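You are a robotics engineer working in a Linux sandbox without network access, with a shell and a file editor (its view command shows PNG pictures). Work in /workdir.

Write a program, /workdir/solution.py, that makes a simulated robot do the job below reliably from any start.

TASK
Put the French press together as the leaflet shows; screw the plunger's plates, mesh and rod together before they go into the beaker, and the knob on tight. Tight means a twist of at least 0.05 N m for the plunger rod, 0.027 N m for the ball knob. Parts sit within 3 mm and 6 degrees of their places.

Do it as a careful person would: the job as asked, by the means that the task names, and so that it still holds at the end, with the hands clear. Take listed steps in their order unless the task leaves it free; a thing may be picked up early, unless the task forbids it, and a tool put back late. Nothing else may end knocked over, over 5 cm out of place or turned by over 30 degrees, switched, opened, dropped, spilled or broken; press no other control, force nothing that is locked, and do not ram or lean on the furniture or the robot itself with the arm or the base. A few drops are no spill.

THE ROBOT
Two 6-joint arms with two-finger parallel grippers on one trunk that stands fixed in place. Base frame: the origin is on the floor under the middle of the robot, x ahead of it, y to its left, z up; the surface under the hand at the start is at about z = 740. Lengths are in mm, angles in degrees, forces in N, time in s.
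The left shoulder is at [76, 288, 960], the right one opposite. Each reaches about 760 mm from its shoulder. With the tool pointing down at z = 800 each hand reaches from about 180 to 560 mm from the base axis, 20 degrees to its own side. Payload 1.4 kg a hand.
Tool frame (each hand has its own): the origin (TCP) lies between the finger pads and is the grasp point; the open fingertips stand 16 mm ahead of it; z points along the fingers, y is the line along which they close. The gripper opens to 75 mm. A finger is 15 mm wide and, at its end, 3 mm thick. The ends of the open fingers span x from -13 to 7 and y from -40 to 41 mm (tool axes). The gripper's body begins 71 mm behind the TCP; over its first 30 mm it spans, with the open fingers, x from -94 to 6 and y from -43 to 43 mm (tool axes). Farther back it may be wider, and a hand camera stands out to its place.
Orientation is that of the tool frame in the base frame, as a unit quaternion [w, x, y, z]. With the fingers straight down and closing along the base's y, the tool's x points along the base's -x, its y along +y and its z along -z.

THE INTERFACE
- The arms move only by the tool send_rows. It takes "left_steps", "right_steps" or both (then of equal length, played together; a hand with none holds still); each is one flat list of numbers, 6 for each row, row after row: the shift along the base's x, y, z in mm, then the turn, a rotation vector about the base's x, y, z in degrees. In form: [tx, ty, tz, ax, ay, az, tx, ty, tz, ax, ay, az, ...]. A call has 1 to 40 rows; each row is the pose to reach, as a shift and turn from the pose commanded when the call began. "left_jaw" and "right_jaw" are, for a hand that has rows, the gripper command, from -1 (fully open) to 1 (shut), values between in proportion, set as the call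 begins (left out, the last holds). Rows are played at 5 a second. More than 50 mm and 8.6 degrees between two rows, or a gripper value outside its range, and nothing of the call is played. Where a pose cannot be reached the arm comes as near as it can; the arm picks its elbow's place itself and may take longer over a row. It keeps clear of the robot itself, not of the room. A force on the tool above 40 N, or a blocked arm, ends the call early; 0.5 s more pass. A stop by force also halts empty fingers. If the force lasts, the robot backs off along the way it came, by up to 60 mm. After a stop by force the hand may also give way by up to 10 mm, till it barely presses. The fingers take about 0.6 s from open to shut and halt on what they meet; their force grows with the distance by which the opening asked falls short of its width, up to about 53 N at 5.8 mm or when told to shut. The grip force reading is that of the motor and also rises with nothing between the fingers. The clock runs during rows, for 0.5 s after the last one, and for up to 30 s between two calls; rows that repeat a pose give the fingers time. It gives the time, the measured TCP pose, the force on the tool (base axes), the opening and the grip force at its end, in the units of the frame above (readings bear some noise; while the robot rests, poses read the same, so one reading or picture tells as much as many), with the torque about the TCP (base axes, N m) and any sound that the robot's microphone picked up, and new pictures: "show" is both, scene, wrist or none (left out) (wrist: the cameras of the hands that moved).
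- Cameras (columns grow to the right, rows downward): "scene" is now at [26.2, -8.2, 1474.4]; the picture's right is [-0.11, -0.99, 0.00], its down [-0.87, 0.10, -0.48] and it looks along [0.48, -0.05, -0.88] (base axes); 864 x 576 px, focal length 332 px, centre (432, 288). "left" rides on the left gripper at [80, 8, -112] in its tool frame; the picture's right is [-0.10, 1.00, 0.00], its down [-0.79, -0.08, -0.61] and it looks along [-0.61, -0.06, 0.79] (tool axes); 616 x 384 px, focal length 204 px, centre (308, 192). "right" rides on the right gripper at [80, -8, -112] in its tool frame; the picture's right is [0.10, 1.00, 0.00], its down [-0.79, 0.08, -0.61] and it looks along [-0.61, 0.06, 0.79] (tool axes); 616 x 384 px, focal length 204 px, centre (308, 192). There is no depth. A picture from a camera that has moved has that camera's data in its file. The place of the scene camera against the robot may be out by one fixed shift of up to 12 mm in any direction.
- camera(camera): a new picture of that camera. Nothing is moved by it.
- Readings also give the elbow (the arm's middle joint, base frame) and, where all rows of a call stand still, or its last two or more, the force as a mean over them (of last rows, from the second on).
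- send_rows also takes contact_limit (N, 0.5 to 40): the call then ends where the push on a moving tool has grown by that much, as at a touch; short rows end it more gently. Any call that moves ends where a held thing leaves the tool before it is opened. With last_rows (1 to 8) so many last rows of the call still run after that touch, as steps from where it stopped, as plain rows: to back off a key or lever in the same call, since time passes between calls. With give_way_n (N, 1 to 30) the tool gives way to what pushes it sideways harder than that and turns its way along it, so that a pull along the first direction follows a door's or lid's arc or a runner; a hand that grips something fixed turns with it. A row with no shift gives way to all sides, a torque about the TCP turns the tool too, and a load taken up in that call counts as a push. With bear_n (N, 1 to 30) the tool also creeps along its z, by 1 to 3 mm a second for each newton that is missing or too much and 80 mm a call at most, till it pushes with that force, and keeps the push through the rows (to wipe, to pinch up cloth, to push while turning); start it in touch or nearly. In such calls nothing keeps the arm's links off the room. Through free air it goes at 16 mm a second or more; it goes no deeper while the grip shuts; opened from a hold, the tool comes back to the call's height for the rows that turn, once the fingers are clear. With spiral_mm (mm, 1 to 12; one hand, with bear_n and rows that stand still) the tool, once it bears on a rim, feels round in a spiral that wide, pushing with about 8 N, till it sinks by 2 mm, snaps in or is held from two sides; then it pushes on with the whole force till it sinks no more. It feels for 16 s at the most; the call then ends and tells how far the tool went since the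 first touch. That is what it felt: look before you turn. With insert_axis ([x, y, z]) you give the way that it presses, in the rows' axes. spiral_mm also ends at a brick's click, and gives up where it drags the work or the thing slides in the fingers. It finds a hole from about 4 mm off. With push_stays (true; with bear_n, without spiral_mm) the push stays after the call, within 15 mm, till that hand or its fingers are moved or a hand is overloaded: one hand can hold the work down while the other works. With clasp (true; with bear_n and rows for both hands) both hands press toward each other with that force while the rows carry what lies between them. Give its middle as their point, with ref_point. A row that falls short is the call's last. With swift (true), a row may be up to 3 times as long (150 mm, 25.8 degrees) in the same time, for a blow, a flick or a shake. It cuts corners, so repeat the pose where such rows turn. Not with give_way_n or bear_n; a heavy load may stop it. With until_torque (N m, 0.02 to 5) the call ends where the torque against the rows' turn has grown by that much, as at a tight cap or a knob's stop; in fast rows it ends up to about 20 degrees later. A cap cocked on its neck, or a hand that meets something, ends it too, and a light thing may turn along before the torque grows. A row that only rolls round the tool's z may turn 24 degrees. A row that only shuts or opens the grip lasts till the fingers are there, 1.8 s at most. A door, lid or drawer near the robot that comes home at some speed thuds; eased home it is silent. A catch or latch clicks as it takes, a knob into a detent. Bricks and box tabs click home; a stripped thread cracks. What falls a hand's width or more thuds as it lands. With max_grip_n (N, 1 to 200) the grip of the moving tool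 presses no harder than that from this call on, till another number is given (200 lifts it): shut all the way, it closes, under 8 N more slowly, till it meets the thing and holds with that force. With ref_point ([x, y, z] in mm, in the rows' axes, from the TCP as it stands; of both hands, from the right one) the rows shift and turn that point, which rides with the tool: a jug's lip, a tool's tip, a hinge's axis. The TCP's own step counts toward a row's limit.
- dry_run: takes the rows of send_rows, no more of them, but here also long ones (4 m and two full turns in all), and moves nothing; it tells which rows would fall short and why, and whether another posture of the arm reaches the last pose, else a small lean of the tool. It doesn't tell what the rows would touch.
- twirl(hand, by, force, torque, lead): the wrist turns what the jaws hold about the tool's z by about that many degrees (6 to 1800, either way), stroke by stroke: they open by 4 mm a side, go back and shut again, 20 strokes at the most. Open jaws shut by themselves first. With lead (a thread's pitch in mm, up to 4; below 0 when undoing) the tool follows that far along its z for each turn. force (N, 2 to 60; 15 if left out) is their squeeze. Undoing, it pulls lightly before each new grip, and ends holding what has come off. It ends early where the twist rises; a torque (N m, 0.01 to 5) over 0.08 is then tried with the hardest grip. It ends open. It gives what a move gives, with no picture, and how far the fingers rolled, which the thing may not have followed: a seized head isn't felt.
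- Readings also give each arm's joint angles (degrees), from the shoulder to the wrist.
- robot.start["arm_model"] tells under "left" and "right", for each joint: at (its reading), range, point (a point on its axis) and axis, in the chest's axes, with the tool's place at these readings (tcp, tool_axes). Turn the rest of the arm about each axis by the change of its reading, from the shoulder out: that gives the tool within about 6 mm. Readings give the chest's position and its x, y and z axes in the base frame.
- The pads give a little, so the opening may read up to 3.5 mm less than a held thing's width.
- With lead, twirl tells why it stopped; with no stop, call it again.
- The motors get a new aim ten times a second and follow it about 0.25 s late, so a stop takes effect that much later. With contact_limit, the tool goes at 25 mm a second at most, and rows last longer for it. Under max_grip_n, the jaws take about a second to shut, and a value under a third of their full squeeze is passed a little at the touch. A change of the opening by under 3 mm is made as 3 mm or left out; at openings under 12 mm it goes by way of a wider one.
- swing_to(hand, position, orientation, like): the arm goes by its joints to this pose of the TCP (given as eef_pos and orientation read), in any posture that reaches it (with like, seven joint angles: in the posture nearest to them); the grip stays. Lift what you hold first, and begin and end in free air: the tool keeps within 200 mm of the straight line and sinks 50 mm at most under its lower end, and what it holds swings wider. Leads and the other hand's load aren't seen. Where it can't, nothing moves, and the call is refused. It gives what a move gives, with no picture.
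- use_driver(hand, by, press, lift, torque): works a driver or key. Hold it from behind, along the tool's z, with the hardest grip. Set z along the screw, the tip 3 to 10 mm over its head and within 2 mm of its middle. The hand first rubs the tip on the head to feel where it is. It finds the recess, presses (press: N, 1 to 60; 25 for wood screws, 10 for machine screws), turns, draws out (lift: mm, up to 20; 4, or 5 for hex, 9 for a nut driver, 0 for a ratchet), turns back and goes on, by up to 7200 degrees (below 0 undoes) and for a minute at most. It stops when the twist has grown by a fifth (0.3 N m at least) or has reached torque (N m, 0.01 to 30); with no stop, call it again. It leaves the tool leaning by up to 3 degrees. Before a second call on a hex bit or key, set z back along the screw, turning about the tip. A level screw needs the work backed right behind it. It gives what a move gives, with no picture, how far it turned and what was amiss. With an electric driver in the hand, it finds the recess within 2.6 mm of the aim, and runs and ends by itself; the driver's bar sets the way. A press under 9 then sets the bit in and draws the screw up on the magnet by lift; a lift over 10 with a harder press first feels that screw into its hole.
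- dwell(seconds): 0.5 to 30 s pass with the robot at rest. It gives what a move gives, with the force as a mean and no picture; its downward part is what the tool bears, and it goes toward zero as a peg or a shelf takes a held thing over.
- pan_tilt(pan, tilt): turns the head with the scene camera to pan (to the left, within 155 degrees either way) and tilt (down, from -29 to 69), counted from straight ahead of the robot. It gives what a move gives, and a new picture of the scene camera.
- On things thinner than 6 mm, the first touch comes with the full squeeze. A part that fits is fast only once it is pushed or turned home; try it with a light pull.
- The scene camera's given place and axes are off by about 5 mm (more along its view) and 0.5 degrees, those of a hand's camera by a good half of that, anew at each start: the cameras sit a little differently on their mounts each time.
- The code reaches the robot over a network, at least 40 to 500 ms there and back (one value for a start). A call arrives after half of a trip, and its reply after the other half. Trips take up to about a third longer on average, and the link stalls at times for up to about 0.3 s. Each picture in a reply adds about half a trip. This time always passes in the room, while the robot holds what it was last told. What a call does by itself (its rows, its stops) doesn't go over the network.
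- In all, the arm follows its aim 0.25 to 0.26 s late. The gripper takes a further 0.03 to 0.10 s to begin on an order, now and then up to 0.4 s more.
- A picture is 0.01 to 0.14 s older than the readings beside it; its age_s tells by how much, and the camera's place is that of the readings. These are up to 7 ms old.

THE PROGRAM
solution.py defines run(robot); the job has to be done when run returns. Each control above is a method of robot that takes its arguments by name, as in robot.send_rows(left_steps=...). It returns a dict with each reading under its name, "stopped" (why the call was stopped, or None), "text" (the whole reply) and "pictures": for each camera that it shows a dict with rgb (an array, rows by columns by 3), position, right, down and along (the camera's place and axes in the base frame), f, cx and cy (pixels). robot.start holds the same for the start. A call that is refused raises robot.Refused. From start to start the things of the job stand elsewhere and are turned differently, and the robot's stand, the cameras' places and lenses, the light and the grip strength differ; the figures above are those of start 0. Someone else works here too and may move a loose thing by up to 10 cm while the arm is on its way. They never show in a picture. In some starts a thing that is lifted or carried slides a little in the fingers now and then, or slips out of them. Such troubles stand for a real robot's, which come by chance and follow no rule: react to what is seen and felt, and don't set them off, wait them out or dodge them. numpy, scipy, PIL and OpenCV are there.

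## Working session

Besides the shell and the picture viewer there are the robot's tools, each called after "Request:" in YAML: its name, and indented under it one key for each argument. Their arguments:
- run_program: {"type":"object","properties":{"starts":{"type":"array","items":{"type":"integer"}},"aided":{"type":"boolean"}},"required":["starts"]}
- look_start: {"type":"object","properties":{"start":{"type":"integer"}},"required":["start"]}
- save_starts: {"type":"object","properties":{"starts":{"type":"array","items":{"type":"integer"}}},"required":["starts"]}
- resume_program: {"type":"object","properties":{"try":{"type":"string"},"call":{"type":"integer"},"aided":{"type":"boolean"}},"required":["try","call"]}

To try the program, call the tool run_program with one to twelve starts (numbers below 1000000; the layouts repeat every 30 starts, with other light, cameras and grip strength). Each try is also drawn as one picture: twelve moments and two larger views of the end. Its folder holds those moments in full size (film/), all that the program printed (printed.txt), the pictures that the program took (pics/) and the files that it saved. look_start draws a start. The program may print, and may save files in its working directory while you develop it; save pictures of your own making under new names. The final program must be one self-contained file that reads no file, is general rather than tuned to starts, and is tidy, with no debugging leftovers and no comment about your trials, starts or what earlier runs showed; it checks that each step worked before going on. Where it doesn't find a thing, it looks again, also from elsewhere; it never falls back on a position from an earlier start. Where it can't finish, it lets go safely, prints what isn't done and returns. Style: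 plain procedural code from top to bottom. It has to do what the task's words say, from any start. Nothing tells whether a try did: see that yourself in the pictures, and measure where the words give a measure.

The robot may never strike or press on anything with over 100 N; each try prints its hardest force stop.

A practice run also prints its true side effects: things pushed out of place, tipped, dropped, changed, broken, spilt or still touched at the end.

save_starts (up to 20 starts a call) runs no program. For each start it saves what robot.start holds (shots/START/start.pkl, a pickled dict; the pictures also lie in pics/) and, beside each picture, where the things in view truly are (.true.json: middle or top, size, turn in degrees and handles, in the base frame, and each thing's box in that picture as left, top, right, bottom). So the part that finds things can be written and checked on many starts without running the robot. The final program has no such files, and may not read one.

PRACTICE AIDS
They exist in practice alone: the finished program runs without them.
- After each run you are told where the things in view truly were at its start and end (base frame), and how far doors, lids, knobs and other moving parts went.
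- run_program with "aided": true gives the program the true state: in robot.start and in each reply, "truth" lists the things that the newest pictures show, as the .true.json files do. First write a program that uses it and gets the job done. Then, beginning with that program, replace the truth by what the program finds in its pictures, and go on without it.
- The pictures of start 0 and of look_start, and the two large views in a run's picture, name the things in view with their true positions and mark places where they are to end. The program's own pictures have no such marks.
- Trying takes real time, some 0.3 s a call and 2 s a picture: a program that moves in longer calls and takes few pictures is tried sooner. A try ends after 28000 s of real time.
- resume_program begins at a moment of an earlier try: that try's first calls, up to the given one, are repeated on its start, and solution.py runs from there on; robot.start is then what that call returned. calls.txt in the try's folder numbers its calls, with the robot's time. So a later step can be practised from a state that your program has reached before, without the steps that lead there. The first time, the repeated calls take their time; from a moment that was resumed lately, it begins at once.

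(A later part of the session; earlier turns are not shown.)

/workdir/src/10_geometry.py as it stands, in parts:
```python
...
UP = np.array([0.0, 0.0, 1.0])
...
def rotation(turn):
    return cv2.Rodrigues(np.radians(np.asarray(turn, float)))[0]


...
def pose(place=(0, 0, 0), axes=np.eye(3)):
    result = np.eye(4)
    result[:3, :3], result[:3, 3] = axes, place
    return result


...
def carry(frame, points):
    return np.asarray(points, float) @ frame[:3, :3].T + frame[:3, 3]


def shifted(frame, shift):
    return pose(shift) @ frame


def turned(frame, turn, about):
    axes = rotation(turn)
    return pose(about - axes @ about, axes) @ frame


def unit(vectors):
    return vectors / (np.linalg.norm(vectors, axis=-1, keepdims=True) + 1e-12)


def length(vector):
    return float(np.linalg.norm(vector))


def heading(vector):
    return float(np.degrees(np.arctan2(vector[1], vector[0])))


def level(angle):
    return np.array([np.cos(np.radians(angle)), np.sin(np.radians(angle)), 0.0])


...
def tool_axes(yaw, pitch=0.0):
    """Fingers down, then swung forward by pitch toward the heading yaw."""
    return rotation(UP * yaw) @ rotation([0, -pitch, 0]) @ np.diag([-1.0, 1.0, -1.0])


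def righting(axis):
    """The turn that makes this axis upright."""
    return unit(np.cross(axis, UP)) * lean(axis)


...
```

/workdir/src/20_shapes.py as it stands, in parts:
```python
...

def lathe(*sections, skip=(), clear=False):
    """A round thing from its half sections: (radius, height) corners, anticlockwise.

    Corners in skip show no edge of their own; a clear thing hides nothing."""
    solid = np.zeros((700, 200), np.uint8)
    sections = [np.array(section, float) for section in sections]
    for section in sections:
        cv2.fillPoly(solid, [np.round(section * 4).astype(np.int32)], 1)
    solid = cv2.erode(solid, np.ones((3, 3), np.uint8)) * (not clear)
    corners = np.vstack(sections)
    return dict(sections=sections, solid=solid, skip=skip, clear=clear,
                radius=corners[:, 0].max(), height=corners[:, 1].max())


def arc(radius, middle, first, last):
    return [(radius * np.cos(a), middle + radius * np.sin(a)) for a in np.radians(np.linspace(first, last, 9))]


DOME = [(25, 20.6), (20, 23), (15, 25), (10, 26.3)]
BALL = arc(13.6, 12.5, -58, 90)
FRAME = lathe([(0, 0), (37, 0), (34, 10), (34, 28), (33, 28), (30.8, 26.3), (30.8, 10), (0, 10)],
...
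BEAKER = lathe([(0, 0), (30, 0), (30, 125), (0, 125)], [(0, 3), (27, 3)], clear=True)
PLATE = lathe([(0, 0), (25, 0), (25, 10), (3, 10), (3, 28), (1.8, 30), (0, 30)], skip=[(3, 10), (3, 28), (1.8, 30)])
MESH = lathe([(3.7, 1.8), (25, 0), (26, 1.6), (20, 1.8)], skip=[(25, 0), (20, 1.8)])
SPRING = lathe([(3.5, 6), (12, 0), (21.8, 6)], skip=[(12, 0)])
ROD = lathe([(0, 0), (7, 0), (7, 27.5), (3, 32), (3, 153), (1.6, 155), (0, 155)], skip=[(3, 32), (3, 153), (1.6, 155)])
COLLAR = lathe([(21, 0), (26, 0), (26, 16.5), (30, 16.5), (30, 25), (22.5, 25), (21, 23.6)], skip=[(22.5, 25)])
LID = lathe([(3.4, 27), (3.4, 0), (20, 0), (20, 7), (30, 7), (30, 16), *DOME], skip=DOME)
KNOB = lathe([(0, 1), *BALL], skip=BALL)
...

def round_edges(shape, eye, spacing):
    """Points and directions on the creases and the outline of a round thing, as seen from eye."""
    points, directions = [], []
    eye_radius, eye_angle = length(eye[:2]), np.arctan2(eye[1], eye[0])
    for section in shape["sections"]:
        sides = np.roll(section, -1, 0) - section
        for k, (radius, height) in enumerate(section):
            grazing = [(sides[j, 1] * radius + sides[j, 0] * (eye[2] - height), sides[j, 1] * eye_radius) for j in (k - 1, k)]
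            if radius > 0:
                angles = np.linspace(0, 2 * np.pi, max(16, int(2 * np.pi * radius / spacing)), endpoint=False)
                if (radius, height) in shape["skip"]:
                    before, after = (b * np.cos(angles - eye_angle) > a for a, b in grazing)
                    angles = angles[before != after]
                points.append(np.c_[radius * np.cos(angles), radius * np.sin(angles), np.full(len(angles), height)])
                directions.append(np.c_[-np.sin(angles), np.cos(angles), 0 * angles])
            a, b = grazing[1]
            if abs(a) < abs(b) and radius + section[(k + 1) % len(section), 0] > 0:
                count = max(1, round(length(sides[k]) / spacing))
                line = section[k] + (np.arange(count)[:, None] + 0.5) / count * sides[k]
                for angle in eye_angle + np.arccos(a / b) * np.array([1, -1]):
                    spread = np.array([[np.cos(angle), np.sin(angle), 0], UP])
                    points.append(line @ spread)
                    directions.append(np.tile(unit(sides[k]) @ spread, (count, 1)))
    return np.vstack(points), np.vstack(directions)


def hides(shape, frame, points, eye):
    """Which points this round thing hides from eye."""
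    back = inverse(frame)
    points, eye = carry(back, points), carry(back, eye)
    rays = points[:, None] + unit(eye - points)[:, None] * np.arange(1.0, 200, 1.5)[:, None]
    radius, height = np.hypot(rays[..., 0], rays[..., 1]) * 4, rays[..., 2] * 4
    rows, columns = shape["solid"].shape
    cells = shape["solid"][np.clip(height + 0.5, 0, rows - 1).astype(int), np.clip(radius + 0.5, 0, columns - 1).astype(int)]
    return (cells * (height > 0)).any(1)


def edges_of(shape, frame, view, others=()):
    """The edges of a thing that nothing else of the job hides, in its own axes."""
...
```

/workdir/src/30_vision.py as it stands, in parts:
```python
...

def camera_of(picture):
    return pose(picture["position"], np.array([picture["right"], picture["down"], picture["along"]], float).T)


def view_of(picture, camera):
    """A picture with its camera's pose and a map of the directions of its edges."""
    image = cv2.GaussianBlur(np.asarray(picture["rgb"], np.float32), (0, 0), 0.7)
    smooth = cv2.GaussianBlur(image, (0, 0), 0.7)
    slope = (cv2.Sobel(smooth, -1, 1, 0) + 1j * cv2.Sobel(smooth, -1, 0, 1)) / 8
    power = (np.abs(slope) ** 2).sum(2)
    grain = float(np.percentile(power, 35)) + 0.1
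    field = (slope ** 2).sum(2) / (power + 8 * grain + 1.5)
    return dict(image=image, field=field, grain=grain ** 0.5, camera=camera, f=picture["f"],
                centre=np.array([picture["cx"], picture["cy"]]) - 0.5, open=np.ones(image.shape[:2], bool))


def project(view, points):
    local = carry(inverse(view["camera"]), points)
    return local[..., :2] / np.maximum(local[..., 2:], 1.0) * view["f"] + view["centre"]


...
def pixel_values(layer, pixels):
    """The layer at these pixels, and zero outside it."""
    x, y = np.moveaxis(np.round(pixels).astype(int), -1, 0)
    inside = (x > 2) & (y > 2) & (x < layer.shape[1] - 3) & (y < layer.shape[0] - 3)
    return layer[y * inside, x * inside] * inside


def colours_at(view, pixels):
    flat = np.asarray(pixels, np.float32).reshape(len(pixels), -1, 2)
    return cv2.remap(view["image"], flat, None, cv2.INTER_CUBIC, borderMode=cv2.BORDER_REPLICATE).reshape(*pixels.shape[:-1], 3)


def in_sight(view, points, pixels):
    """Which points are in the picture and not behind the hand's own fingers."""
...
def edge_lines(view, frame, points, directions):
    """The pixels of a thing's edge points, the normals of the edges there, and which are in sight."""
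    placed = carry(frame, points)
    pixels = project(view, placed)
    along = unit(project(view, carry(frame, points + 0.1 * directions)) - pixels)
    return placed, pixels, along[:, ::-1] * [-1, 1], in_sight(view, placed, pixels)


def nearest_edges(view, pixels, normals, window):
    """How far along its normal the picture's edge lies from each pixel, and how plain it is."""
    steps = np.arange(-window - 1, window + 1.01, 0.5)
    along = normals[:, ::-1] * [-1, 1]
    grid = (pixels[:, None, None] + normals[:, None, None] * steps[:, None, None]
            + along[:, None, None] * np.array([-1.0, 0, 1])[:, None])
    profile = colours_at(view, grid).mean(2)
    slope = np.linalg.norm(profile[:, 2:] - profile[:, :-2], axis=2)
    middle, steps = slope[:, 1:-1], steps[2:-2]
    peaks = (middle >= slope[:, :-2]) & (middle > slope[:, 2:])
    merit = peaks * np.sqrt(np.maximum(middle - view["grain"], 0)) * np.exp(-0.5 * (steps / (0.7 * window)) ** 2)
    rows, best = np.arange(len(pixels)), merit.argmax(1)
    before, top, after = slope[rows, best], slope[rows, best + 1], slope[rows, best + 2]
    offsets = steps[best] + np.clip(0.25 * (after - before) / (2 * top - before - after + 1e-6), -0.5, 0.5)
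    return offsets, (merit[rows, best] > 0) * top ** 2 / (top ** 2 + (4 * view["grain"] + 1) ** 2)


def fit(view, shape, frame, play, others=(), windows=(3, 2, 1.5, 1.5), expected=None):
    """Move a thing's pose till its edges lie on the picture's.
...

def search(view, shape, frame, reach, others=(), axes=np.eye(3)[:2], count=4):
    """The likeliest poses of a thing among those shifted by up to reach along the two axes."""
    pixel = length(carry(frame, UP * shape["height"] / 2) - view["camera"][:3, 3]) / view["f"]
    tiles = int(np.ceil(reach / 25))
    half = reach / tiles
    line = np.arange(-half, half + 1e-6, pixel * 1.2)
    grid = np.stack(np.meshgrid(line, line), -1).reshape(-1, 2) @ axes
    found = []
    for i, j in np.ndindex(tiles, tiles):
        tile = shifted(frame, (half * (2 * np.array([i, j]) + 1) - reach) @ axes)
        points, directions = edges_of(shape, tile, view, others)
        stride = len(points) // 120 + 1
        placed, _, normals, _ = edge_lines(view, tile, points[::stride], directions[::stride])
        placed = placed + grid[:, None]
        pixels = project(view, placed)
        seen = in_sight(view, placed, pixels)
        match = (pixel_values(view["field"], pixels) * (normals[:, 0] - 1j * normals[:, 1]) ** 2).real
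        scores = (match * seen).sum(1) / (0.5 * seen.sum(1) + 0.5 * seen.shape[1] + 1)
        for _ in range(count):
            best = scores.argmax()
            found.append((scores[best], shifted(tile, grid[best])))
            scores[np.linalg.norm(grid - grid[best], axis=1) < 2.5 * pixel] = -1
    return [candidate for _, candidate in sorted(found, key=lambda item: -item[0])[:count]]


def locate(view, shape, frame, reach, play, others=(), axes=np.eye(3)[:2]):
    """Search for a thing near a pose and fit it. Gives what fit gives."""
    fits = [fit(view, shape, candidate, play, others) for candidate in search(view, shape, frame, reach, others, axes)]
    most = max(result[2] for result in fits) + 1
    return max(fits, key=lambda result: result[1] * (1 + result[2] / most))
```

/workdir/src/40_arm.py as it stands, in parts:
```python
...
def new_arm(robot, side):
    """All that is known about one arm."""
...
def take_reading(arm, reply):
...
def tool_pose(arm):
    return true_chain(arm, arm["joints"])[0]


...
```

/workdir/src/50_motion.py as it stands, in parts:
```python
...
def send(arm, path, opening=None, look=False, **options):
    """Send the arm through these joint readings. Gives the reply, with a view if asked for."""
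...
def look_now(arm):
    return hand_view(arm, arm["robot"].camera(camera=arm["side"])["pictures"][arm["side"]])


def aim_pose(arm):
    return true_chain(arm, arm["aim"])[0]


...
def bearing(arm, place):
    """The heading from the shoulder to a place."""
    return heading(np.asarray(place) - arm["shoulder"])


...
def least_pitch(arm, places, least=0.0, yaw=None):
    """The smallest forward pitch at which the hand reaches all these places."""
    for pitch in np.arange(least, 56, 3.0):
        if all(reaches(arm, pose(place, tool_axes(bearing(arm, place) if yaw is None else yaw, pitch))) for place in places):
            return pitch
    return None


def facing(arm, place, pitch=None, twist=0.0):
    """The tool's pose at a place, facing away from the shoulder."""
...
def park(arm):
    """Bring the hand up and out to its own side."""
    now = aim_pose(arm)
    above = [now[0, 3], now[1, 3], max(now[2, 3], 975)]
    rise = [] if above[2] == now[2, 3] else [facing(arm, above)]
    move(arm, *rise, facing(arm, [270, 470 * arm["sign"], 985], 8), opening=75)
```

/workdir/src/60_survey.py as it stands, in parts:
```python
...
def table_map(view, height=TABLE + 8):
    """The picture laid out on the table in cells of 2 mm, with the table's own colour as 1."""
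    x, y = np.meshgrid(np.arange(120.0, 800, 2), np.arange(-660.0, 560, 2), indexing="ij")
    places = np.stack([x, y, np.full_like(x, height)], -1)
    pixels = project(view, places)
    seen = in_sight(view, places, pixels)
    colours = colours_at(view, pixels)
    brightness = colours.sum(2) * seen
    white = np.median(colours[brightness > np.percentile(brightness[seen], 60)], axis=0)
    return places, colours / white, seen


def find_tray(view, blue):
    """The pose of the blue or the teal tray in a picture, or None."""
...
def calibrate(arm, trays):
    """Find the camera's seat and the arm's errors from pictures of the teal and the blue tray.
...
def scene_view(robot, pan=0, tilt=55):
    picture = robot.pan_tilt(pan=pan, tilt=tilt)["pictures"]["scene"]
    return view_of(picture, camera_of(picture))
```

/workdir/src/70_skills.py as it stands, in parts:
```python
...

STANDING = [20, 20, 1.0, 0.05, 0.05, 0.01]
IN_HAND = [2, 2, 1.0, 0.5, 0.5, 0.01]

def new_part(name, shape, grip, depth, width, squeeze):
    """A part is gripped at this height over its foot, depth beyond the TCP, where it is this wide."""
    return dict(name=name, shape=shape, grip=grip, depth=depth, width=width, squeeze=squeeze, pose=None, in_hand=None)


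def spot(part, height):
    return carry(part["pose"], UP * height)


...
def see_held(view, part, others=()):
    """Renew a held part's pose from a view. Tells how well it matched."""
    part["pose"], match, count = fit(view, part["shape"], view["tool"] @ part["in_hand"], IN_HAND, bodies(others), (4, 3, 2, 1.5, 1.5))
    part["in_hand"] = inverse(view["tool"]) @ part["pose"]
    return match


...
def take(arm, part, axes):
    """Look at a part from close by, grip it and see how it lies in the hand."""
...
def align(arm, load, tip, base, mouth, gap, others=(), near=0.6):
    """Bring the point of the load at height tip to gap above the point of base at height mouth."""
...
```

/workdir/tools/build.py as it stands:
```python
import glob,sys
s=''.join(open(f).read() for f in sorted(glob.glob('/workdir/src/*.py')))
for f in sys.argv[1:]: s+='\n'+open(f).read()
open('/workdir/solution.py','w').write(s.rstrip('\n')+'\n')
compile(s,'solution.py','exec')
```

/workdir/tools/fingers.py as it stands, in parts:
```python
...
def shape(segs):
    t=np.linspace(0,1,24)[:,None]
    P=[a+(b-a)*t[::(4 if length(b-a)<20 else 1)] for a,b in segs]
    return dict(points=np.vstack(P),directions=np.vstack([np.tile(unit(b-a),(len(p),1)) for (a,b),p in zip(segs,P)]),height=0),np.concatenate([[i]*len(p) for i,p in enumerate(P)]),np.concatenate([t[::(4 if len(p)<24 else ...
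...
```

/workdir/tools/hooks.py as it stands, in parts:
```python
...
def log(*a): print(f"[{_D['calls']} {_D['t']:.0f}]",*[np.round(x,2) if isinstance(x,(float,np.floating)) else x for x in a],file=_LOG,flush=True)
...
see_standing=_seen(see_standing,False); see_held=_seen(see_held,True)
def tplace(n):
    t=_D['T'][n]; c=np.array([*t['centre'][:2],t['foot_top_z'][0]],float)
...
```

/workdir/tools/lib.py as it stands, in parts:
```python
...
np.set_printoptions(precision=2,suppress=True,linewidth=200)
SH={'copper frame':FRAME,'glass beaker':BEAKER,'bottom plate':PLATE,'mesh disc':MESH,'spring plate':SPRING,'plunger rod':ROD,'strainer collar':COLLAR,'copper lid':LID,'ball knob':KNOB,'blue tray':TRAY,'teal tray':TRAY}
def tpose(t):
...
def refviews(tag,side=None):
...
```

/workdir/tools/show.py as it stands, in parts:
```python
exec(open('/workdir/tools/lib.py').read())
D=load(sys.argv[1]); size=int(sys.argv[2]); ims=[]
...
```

View /workdir/view/a.png

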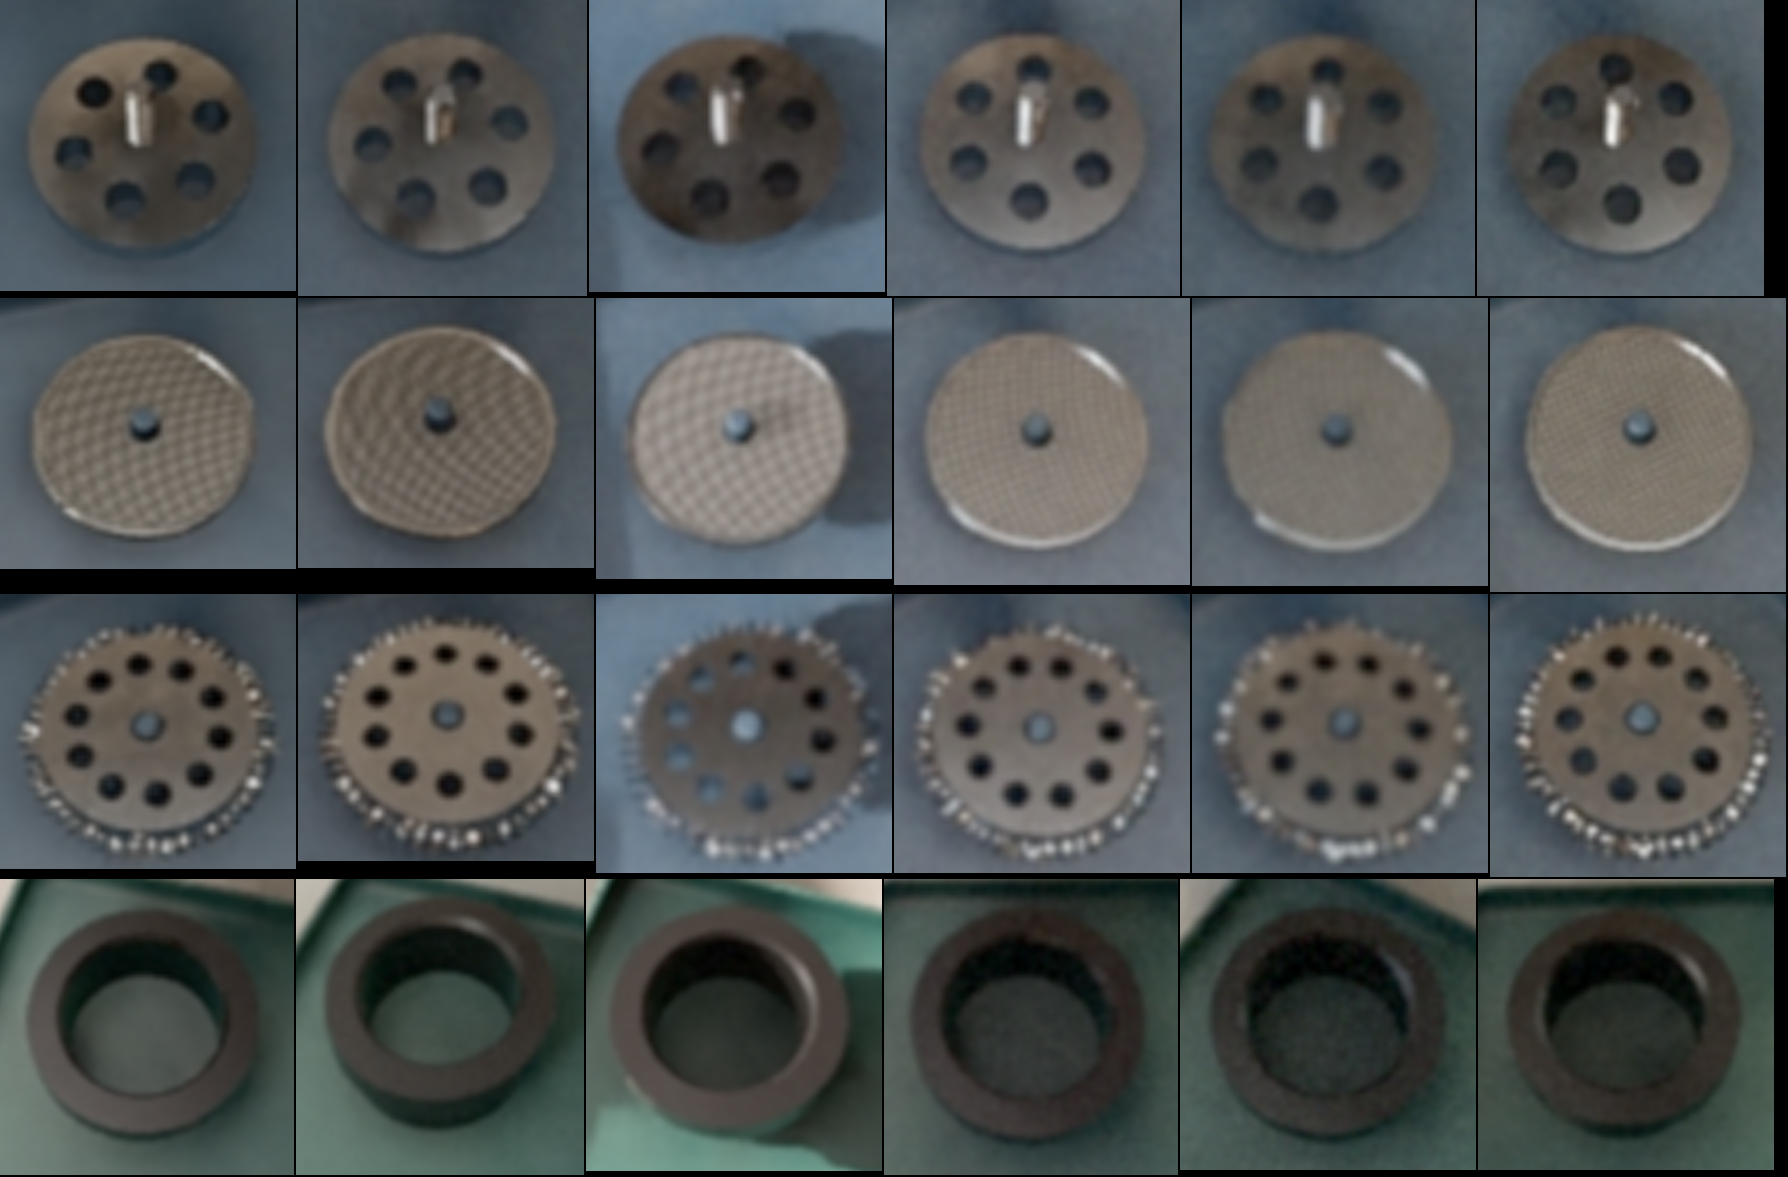

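```bash
cd /workdir; python3 - <<'E'
p='src/20_shapes.py'; s=open(p).read()
old=s[s.index('def lathe'):s.index('def arc')]
new='''def lathe(*sections, smooth=(), faint=(), holes=(0, 0, 0, 0), clear=False):
    """A round thing from its half sections: (radius, height) corners, anticlockwise.

    Smooth corners show only in its outline, faint ones not at all; a clear thing hides nothing.
    holes: their number, their ring's radius, their own radius and their height."""
    solid = np.zeros((700, 200), np.uint8)
    sections = [np.array(section, float) for section in sections]
    for section in sections:
        cv2.fillPoly(solid, [np.round(section * 4).astype(np.int32)], 1)
    solid = cv2.erode(solid, np.ones((3, 3), np.uint8)) * (not clear)
    corners = np.vstack(sections)
    return dict(sections=sections, solid=solid, smooth=smooth, faint=faint, holes=holes,
                radius=corners[:, 0].max(), height=corners[:, 1].max())


'''
s=s.replace(old,new).replace('skip=','smooth=').replace('shape["skip"]','shape["smooth"]')
s=s.replace('''PLATE = lathe([(0, 0), (25, 0), (25, 10), (3, 10), (3, 28), (1.8, 30), (0, 30)], smooth=[(3, 10), (3, 28), (1.8, 30)])
MESH = lathe([(3.7, 1.8), (25, 0), (26, 1.6), (20, 1.8)], smooth=[(25, 0), (20, 1.8)])
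SPRING = lathe([(3.5, 6), (12, 0), (21.8, 6)], smooth=[(12, 0)])
''','''PLATE = lathe([(0, 0), (25, 0), (25, 10), (3, 10), (3, 28), (1.8, 30), (0, 30)],
              smooth=[(3, 10), (3, 28), (1.8, 30)], faint=[(25, 0)], holes=(6, 15.5, 4, 10))
MESH = lathe([(3.7, 2), (6, 0), (23, 0), (25.7, 1.2), (23, 2.2)], faint=[(6, 0), (23, 0), (23, 2.2)])
SPRING = lathe([(3.5, 6), (6, 0), (26, 0), (21.8, 6)], faint=[(6, 0), (26, 0)], holes=(10, 14, 2.5, 6))
''')
old=s[s.index('def round_edges'):s.index('def hides')]
new='''def circle(radius, spacing):
    """Points on a level circle, and its directions there."""
    angles = np.linspace(0, 2 * np.pi, max(8, int(2 * np.pi * radius / spacing)), endpoint=False)
    spokes = np.c_[np.cos(angles), np.sin(angles), 0 * angles]
    return radius * spokes, np.cross(UP, spokes)


def round_edges(shape, eye, spacing):
    """Points and directions on the creases and the outline of a round thing, as seen from eye."""
    edges = []
    eye_radius, eye_angle = length(eye[:2]), np.arctan2(eye[1], eye[0])
    for section in shape["sections"]:
        sides = np.roll(section, -1, 0) - section
        for k, (radius, height) in enumerate(section):
            if (radius, height) in shape["faint"]:
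                continue
            grazing = [(sides[j, 1] * radius + sides[j, 0] * (eye[2] - height), sides[j, 1]) for j in (k - 1, k)]
            if radius > 0:
                points, directions = circle(radius, spacing)
                before, after = (b * points @ eye / radius > a for a, b in grazing)
                shown = (before != after) | ((radius, height) not in shape["smooth"])
                edges.append((points[shown] + UP * height, directions[shown]))
            (a, b), following = grazing[1], tuple(section[(k + 1) % len(section)])
            if abs(a) < abs(b) * eye_radius and radius + following[0] > 0 and following not in shape["faint"]:
                count = max(1, round(length(sides[k]) / spacing))
                line = section[k] + (np.arange(count)[:, None] + 0.5) / count * sides[k]
                for angle in eye_angle + np.arccos(a / b / eye_radius) * np.array([1, -1]):
                    spread = np.array([[np.cos(angle), np.sin(angle), 0], UP])
                    edges.append((line @ spread, np.tile(unit(sides[k]) @ spread, (count, 1))))
    count, ring, radius, height = shape["holes"]
    for k in range(count):
        points, directions = circle(radius, spacing)
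        edges.append((points + ring * level(360 * k / count) + UP * height, directions))
    return [np.vstack(column) for column in zip(*edges)]


'''
s=s.replace(old,new); open(p,'w').write(s)
p='src/30_vision.py'; s=open(p).read()
old=s[s.index('def search'):]
new='''def search(view, shape, frame, reach, others=(), axes=np.eye(3)[:2], count=4):
    """The likeliest poses of a thing among those shifted by up to reach along the two axes, and spun."""
    pixel = length(carry(frame, UP * shape["height"] / 2) - view["camera"][:3, 3]) / view["f"]
    tiles = int(np.ceil(reach / 25))
    half = reach / tiles
    line = np.linspace(-half, half, 2 * int(half / pixel / 1.2 + 1) + 1)
    grid = np.stack(np.meshgrid(line, line), -1).reshape(-1, 2) @ axes
    holes = shape.get("holes", [0])[0]
    spins = np.arange(0, 360 / holes, 6) if holes else [0]
    found = []
    for i, j, spin in np.ndindex(tiles, tiles, len(spins)):
        tile = shifted(frame, (half * (2 * np.array([i, j]) + 1) - reach) @ axes) @ pose(axes=rotation(UP * spins[spin]))
        points, directions = edges_of(shape, tile, view, others)
        stride = len(points) // 120 + 1
        placed, _, normals, _ = edge_lines(view, tile, points[::stride], directions[::stride])
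        placed = placed + grid[:, None]
        pixels = project(view, placed)
        seen = in_sight(view, placed, pixels)
        match = (pixel_values(view["field"], pixels) * (normals[:, 0] - 1j * normals[:, 1]) ** 2).real
        scores = (match * seen).sum(1) / (0.5 * seen.sum(1) + 0.5 * seen.shape[1] + 1)
        for _ in range(count):
            best = scores.argmax()
            found.append((scores[best], shifted(tile, grid[best])))
            scores[np.linalg.norm(grid - grid[best], axis=1) < 2.5 * pixel] = -1
    return [candidate for _, candidate in sorted(found, key=lambda item: -item[0])[:count]]


'''+s[s.index('def locate'):]
s=s.replace(old,new)
s=s.replace('''    image = cv2.GaussianBlur(np.asarray(picture["rgb"], np.float32), (0, 0), 0.7)
''','''    image = cv2.GaussianBlur(np.asarray(picture["rgb"], np.float32), (0, 0), 0.7)
    tinted = image + TINT * (image - image.mean(2, keepdims=True))
''').replace('smooth = cv2.GaussianBlur(image,','smooth = cv2.GaussianBlur(tinted,').replace('dict(image=image, field','dict(image=image, tinted=tinted, field')
s=s.replace('def colours_at(view, pixels):','def colours_at(image, pixels):').replace('cv2.remap(view["image"], flat','cv2.remap(image, flat').replace('colours_at(view, grid)','colours_at(view["tinted"], grid)')
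s=s.replace('def camera_of','TINT = 1.5  # how much more a change of colour counts for an edge than one of brightness\n\n\ndef camera_of')
open(p,'w').write(s)
p='src/60_survey.py'; s=open(p).read()
s=s.replace('colours_at(view, pixels)','colours_at(view["image"], pixels)'); open(p,'w').write(s)
E
cat > /tmp/t13.py <<'E'
exec(open('/workdir/tools/lib.py').read())
def groups(v,shape,f):
    P,Dr=edges_of(shape,f,v); pl,px,nr,seen=edge_lines(v,f,P,Dr); o,w=nearest_edges(v,px,nr,2)
    out=np.cross(Dr,UP); sc=np.sum((project(v,carry(f,P+.01*out))-px)*nr,1)*100
    return P,out,o/np.where(abs(sc)>.2,sc,np.nan),w*seen
for TINT in (0,1.5,3):
  print('TINT',TINT)
  for n in ('bottom plate','mesh disc','spring plate','strainer collar','ball knob','copper lid'):
    R=[]; G={}
    for v in refviews(n):
        t=tpose(v['T'][n]); f,m,c=locate(v,SH[n],t,6,[20,20,.001,.001,.001,20]); f2,m2,c=fit(v,SH[n],f,[20,20,20,.001,.001,20])
        R.append([*(f-t)[:2,3],m,(f2-t)[2,3],m2])
        if TINT==1.5 and n[:4] not in('ball','copp'):
            P,out,d,w=groups(v,SH[n],f); r=np.hypot(P[:,0],P[:,1]); H=SH[n]['holes']
            hole=(abs(r-H[1])<=H[2]+.01)&(P[:,2]==H[3]) if H[0] else r<0
            for k in set(zip(r[~hole].round(1),P[~hole,2].round(1))):
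                s=~hole&(r.round(1)==k[0])&(P[:,2].round(1)==k[1])&(w>.5)&np.isfinite(d)
                if s.sum()>4: G.setdefault(k,[]).append(np.median(d[s]))
            if H[0]:
                s=hole&(w>.5)&np.isfinite(d); A=np.c_[np.ones(s.sum()),np.sum(out[s]*unit(P[s]*[1,1,0]),1),out[s,:2]]
                G.setdefault('holes(r,R)',[]).append(np.linalg.lstsq(A,d[s],rcond=None)[0][:2])
    R=np.array(R); print(' %-16s'%n,'xy err',np.hypot(R[:,0],R[:,1]).round(1),'m',R[:,2],'dz',R[:,3].round(1))
    for k,x in G.items(): print('       ',k if isinstance(k,str) else tuple(map(float,k)),np.mean(x,0).round(2),np.std(x,0).round(2))
E
python3 /tmp/t13.py
```

```text
TINT 0
 bottom plate     xy err [1.9 0.9 1.3 0.7 1.5 0.6] m [0.86 0.84 0.79 0.86 0.79 0.82] dz [ 0.2 -0.4 -1.2 -0.6 -0.5 -1.4]
 mesh disc        xy err [0.9 0.9 1.5 1.  0.6 1.1] m [0.86 0.96 0.76 0.93 0.89 0.92] dz [-1.2  0.3 -2.4 -1.2  0.2 -2.3]
 spring plate     xy err [0.7 0.9 1.4 0.6 1.1 1.9] m [0.87 0.87 0.65 0.88 0.7  0.8 ] dz [5.5 3.4 4.4 3.7 4.2 4.1]
 strainer collar  xy err [0.7 2.9 1.  0.9 0.7 0.8] m [0.73 0.54 0.66 0.56 0.56 0.67] dz [-1.9 -5.9 -0.7 -1.5 -1.6 -2.4]
 ball knob        xy err [1.1 0.6 0.3 0.9 1.2 1.1] m [0.9  0.92 0.71 0.63 0.73 0.76] dz [-2.8 -3.3 -1.7 -8.3 -5.8 -4.3]
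 copper lid       xy err [0.4 2.2 1.  0.3 1.  0.6] m [0.88 0.75 0.84 0.79 0.76 0.89] dz [-3.1 -3.7 -2.2 -4.3 -2.6 -2. ]
TINT 1.5
 bottom plate     xy err [1.9 0.9 1.3 0.7 1.5 0.6] m [0.9  0.86 0.81 0.89 0.83 0.85] dz [ 0.1 -0.3 -1.4 -0.7 -0.7 -1.4]
        (25.0, 10.0) -0.11 0.08
        holes(r,R) [ 0.07 -0.01] [0.07 0.09]
        (3.0, 28.0) 0.01 0.06
 mesh disc        xy err [0.9 0.9 1.5 1.  0.5 1.1] m [0.94 0.94 0.8  0.93 0.9  0.95] dz [-1.2  0.4 -2.8 -1.1  0.4 -2.3]
        (3.7, 2.0) 0.3 0.16
        (25.7, 1.2) -0.13 0.16
 spring plate     xy err [0.7 0.9 1.3 0.6 1.1 1.9] m [0.86 0.85 0.69 0.87 0.68 0.74] dz [5.4 3.5 4.6 3.7 3.8 3.9]
        (3.5, 6.0) -0.16 0.32
        (21.8, 6.0) 0.01 0.21
        holes(r,R) [-0.11  0.39] [0.11 0.05]
 strainer collar  xy err [0.8 2.7 1.1 0.9 0.7 0.7] m [0.76 0.62 0.65 0.55 0.53 0.65] dz [-1.8 -5.  -0.6 -1.7 -1.9 -2.5]
        (21.0, 0.0) 0.03 0.15
        (30.0, 16.5) -0.23 0.07
        (26.0, 0.0) -0.5 0.39
        (30.0, 25.0) -0.25 0.1
        (21.0, 23.6) 0.04 0.46
 ball knob        xy err [1.1 0.5 0.2 0.8 1.2 1. ] m [0.9  0.91 0.81 0.65 0.67 0.76] dz [-2.3 -2.7 -1.6 -7.4 -5.3 -3.8]
 copper lid       xy err [0.4 2.4 1.2 0.3 1.4 0.6] m [0.85 0.8  0.8  0.77 0.79 0.82] dz [-2.6 -3.  -1.9 -3.3 -1.7 -1.7]
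TINT 3
 bottom plate     xy err [1.9 0.9 1.3 0.7 1.5 0.6] m [0.91 0.87 0.82 0.88 0.82 0.84] dz [ 0.  -0.3 -1.7 -0.6 -0.9 -1.4]
 mesh disc        xy err [0.9 0.9 1.2 0.9 0.6 1.1] m [0.96 0.92 0.83 0.94 0.91 0.94] dz [-0.9  0.6 -3.1 -1.   0.8 -2.2]
 spring plate     xy err [0.7 0.9 1.2 0.6 1.3 1.9] m [0.84 0.83 0.7  0.84 0.64 0.74] dz [5.3 1.5 4.4 3.5 4.4 3.8]
 strainer collar  xy err [0.8 2.7 1.1 0.9 0.7 0.7] m [0.78 0.62 0.67 0.54 0.5  0.63] dz [-1.9 -6.9 -0.4 -1.8 -1.9 -2.6]
 ball knob        xy err [1.1 0.5 0.5 0.7 1.3 0.9] m [0.91 0.9  0.87 0.61 0.6  0.7 ] dz [-1.6 -1.9 -1.5 -6.6 -4.3 -3.4]
 copper lid       xy err [0.5 2.3 1.3 0.2 1.1 0.7] m [0.85 0.77 0.8  0.81 0.75 0.77] dz [-2.2 -3.  -2.2 -3.1 -1.6 -1.5]
```

```bash
cd /workdir; python3 - <<'E'
p='src/20_shapes.py'; s=open(p).read()
s=s.replace('holes=(6, 15.5, 4, 10)','holes=(6, 15.5, 4.05, 10)').replace('holes=(10, 14, 2.5, 6)','holes=(10, 14.4, 2.4, 6)')
s=s.replace('(3.7, 2), (6, 0), (23, 0), (25.7, 1.2)','(3.8, 2), (6, 0), (23, 0), (25.6, 1.2)').replace('arc(13.6, 12.5,','arc(13.35, 12.5,')
s=s.replace('(30, 16.5), (30, 25), (22.5, 25)','(29.75, 16.5), (29.75, 25), (22.5, 25)').replace('(30, 7), (30, 16), *DOME','(29.7, 7), (29.7, 16), *DOME')
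open(p,'w').write(s)
p='src/70_skills.py'; s=open(p).read()
s=s.replace('STANDING = [20, 20, 1.0, 0.05, 0.05, 0.01]','STANDING = [20, 20, 1.0, 0.05, 0.05, 5]').replace('IN_HAND = [2, 2, 1.0, 0.5, 0.5, 0.01]','IN_HAND = [2, 2, 1.0, 0.5, 0.5, 2]')
s+='''

def lower(arm, point, target, step=3.0):
    """Take this point of the tool straight down to target. Tells how far above it something stopped it."""
    pressed = 0.0
    while True:
        miss = target - carry(tool_pose(arm), point)
        if miss[2] > -0.7 or pressed > 5.5:
            return -miss[2]
        drop = min(step, -miss[2] + 0.3)
        move(arm, shifted(aim_pose(arm), [0.8 * miss[0], 0.8 * miss[1], -drop]))
        pressed = max(0.0, pressed + drop - (target - carry(tool_pose(arm), point) - miss)[2] - 0.2)
'''
open(p,'w').write(s)
E
cat >> tools/hooks.py <<'E'
_move=move
def move(arm,*g,**k):
    r=_move(arm,*g,**k)
    if _D.get('verbose'): log('      mv',tool_pose(arm)[:3,3],'lag',(aim_pose(arm)-tool_pose(arm))[:3,3],'F',arm['force'],'M',r[arm['side']+'_moment'],'op',arm['opening'])
    return r
E
cat > exp/e2.py <<'E'
def run(robot):
    left,right=new_arm(robot,'left'),new_arm(robot,'right')
    park(left); park(right)
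    v=scene_view(robot)
    trays=[find_tray(v,b) for b in (0,1)]; arm=left
    trays,views=calibrate(arm,trays); tray=trays[1]; log('cal',tray[:3,3],heading(tray[:2,0]),arm['offsets'],arm['mount'][:3,3],len(views))
    off=np.r_[(tray[:3,3]-_D['T']['blue tray']['centre'])[:2],0]
    plate=new_part('bottom plate',PLATE,5,10,50,20); mesh=new_part('mesh disc',MESH,1,9,52,30)
    spring=new_part('spring plate',SPRING,3,10,52,30); rod=new_part('plunger rod',ROD,125,0,6,200)
    for p in (plate,mesh,spring,rod): p['pose']=shifted(tplace(p['name']),off)
    move(arm,facing(arm,spot(plate,210)))
    for part,seat,base,mouth in ((mesh,10,plate,30),(spring,12,mesh,20)):
        yaw=bearing(arm,spot(plate,0)); pitch=least_pitch(arm,[spot(part,80)],yaw=yaw); axes=tool_axes(yaw,pitch); log('pitch',pitch)
        take(arm,part,axes); log('opening',arm['opening'],_D['last']['left_grasp_force'])
        view=move(arm,shifted(aim_pose(arm),UP*45),step=12,look=True)['view']; see_held(view,part)
        goal=shifted(aim_pose(arm),spot(base,mouth+20)+35*level(yaw)-spot(part,0))
        view=move(arm,goal,look=True)['view']; see_held(view,part); see_standing(view,base,12,[part])
        move(arm,shifted(aim_pose(arm),spot(base,mouth+7)-spot(part,0)),step=10)
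        log('align',align(arm,part,0,base,mouth,4))
        _D['verbose']=1
        log('lower',lower(arm,part['in_hand'][:3,3],spot(base,mouth-12)))
        _D['verbose']=0
        view=look_now(arm); see_held(view,part,[base])
        send(arm,[arm['aim']]*2,opening=66)
        view=move(arm,shifted(aim_pose(arm),UP*50),step=12,look=True)['view']
        part['pose']=shifted(base['pose'],UP*(mouth-30+seat)); see_standing(view,part,3)
    axes=tool_axes(bearing(arm,spot(plate,0)),0)
    move(arm,facing(arm,spot(plate,200)))
    take(arm,rod,axes); log('opening',arm['opening'],_D['last']['left_grasp_force'])
    view=move(arm,shifted(aim_pose(arm),UP*50),step=12,look=True)['view']; see_held(view,rod)
    goal=turned(aim_pose(arm),righting(rod['pose'][:3,2]),spot(rod,0))
    view=move(arm,shifted(goal,spot(spring,18+15)-spot(rod,0)),look=True)['view']; see_held(view,rod); see_standing(view,spring,6,[rod])
    log('align',align(arm,rod,0,spring,18,4))
    _D['verbose']=1
    log('lower',lower(arm,rod['in_hand'][:3,3],spot(spring,8),2))
    view=look_now(arm); see_held(view,rod); see_standing(view,spring,3,[rod])
    log('AIM',arm['aim'])
    r=robot.twirl(hand='left',by=720,force=20,torque=0.06,lead=1.5); take_reading(arm,r); arm['aim']=arm['joints']
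    view=look_now(arm); see_standing(view,rod,4); see_standing(view,spring,3,[rod])
E
python3 tools/build.py exp/e2.py tools/hooks.py
```

```text
(no output)
```

Request:
run_program:
  starts: [25]
  aided: true

```text
start 25: the program ran to its end; ended at 224 s after 101 calls; force stops 0; side effects: none; picture: runs/011_start25/film.png
truly, at the start (base frame, mm): copper frame middle [427.0, -74.0, 789.0], turned 151.0 degrees; glass beaker middle [463.0, -334.0, 806.0], turned -90.0 degrees; bottom plate middle [355.0, 240.0, 759.0], turned -90.0 degrees; mesh disc middle [445.0, 240.0, 757.0], turned -90.0 degrees; spring plate middle [445.0, 150.0, 759.0], turned -90.0 degrees; strainer collar middle [463.0, -238.0, 756.0], turned -90.0 degrees; copper lid middle [367.0, -334.0, 757.0], turned -90.0 degrees; plunger rod middle [355.0, 150.0, 821.0], turned -90.0 degrees; ball knob middle [367.0, -238.0, 757.0], turned -90.0 degrees; teal tray middle [415.0, -286.0, 747.0], turned -90.0 degrees; blue tray middle [400.0, 195.0, 752.0], turned -90.0 degrees; leaflet middle [646.0, -67.0, 873.0], turned -92.0 degrees
truly, at the end (base frame, mm): copper frame middle [427.0, -74.0, 789.0], turned 151.0 degrees; glass beaker middle [463.0, -334.0, 806.0], turned -90.0 degrees; bottom plate middle [351.0, 242.0, 759.0], turned -96.0 degrees; mesh disc middle [351.0, 242.0, 755.0], turned -90.0 degrees; spring plate middle [351.0, 243.0, 759.0], turned -96.0 degrees; strainer collar middle [463.0, -238.0, 756.0], turned -90.0 degrees; copper lid middle [367.0, -334.0, 757.0], turned -90.0 degrees; plunger rod middle [351.0, 242.0, 845.0], turned 171.0 degrees; ball knob middle [367.0, -238.0, 757.0], turned -90.0 degrees; blue tray middle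 [400.0, 195.0, 752.0], turned -90.0 degrees; red napkin middle [361.0, -626.0, 756.0], its own corners [[326.0, -599.0, 741.0], [373.0, -547.0, 752.0], [459.0, -594.0, 766.0], [299.0, -721.0, 741.0]], 32% lying open; teal tray middle [415.0, -286.0, 747.0], turned -90.0 degrees; leaflet middle [646.0, -67.0, 873.0], turned -92.0 degrees
```

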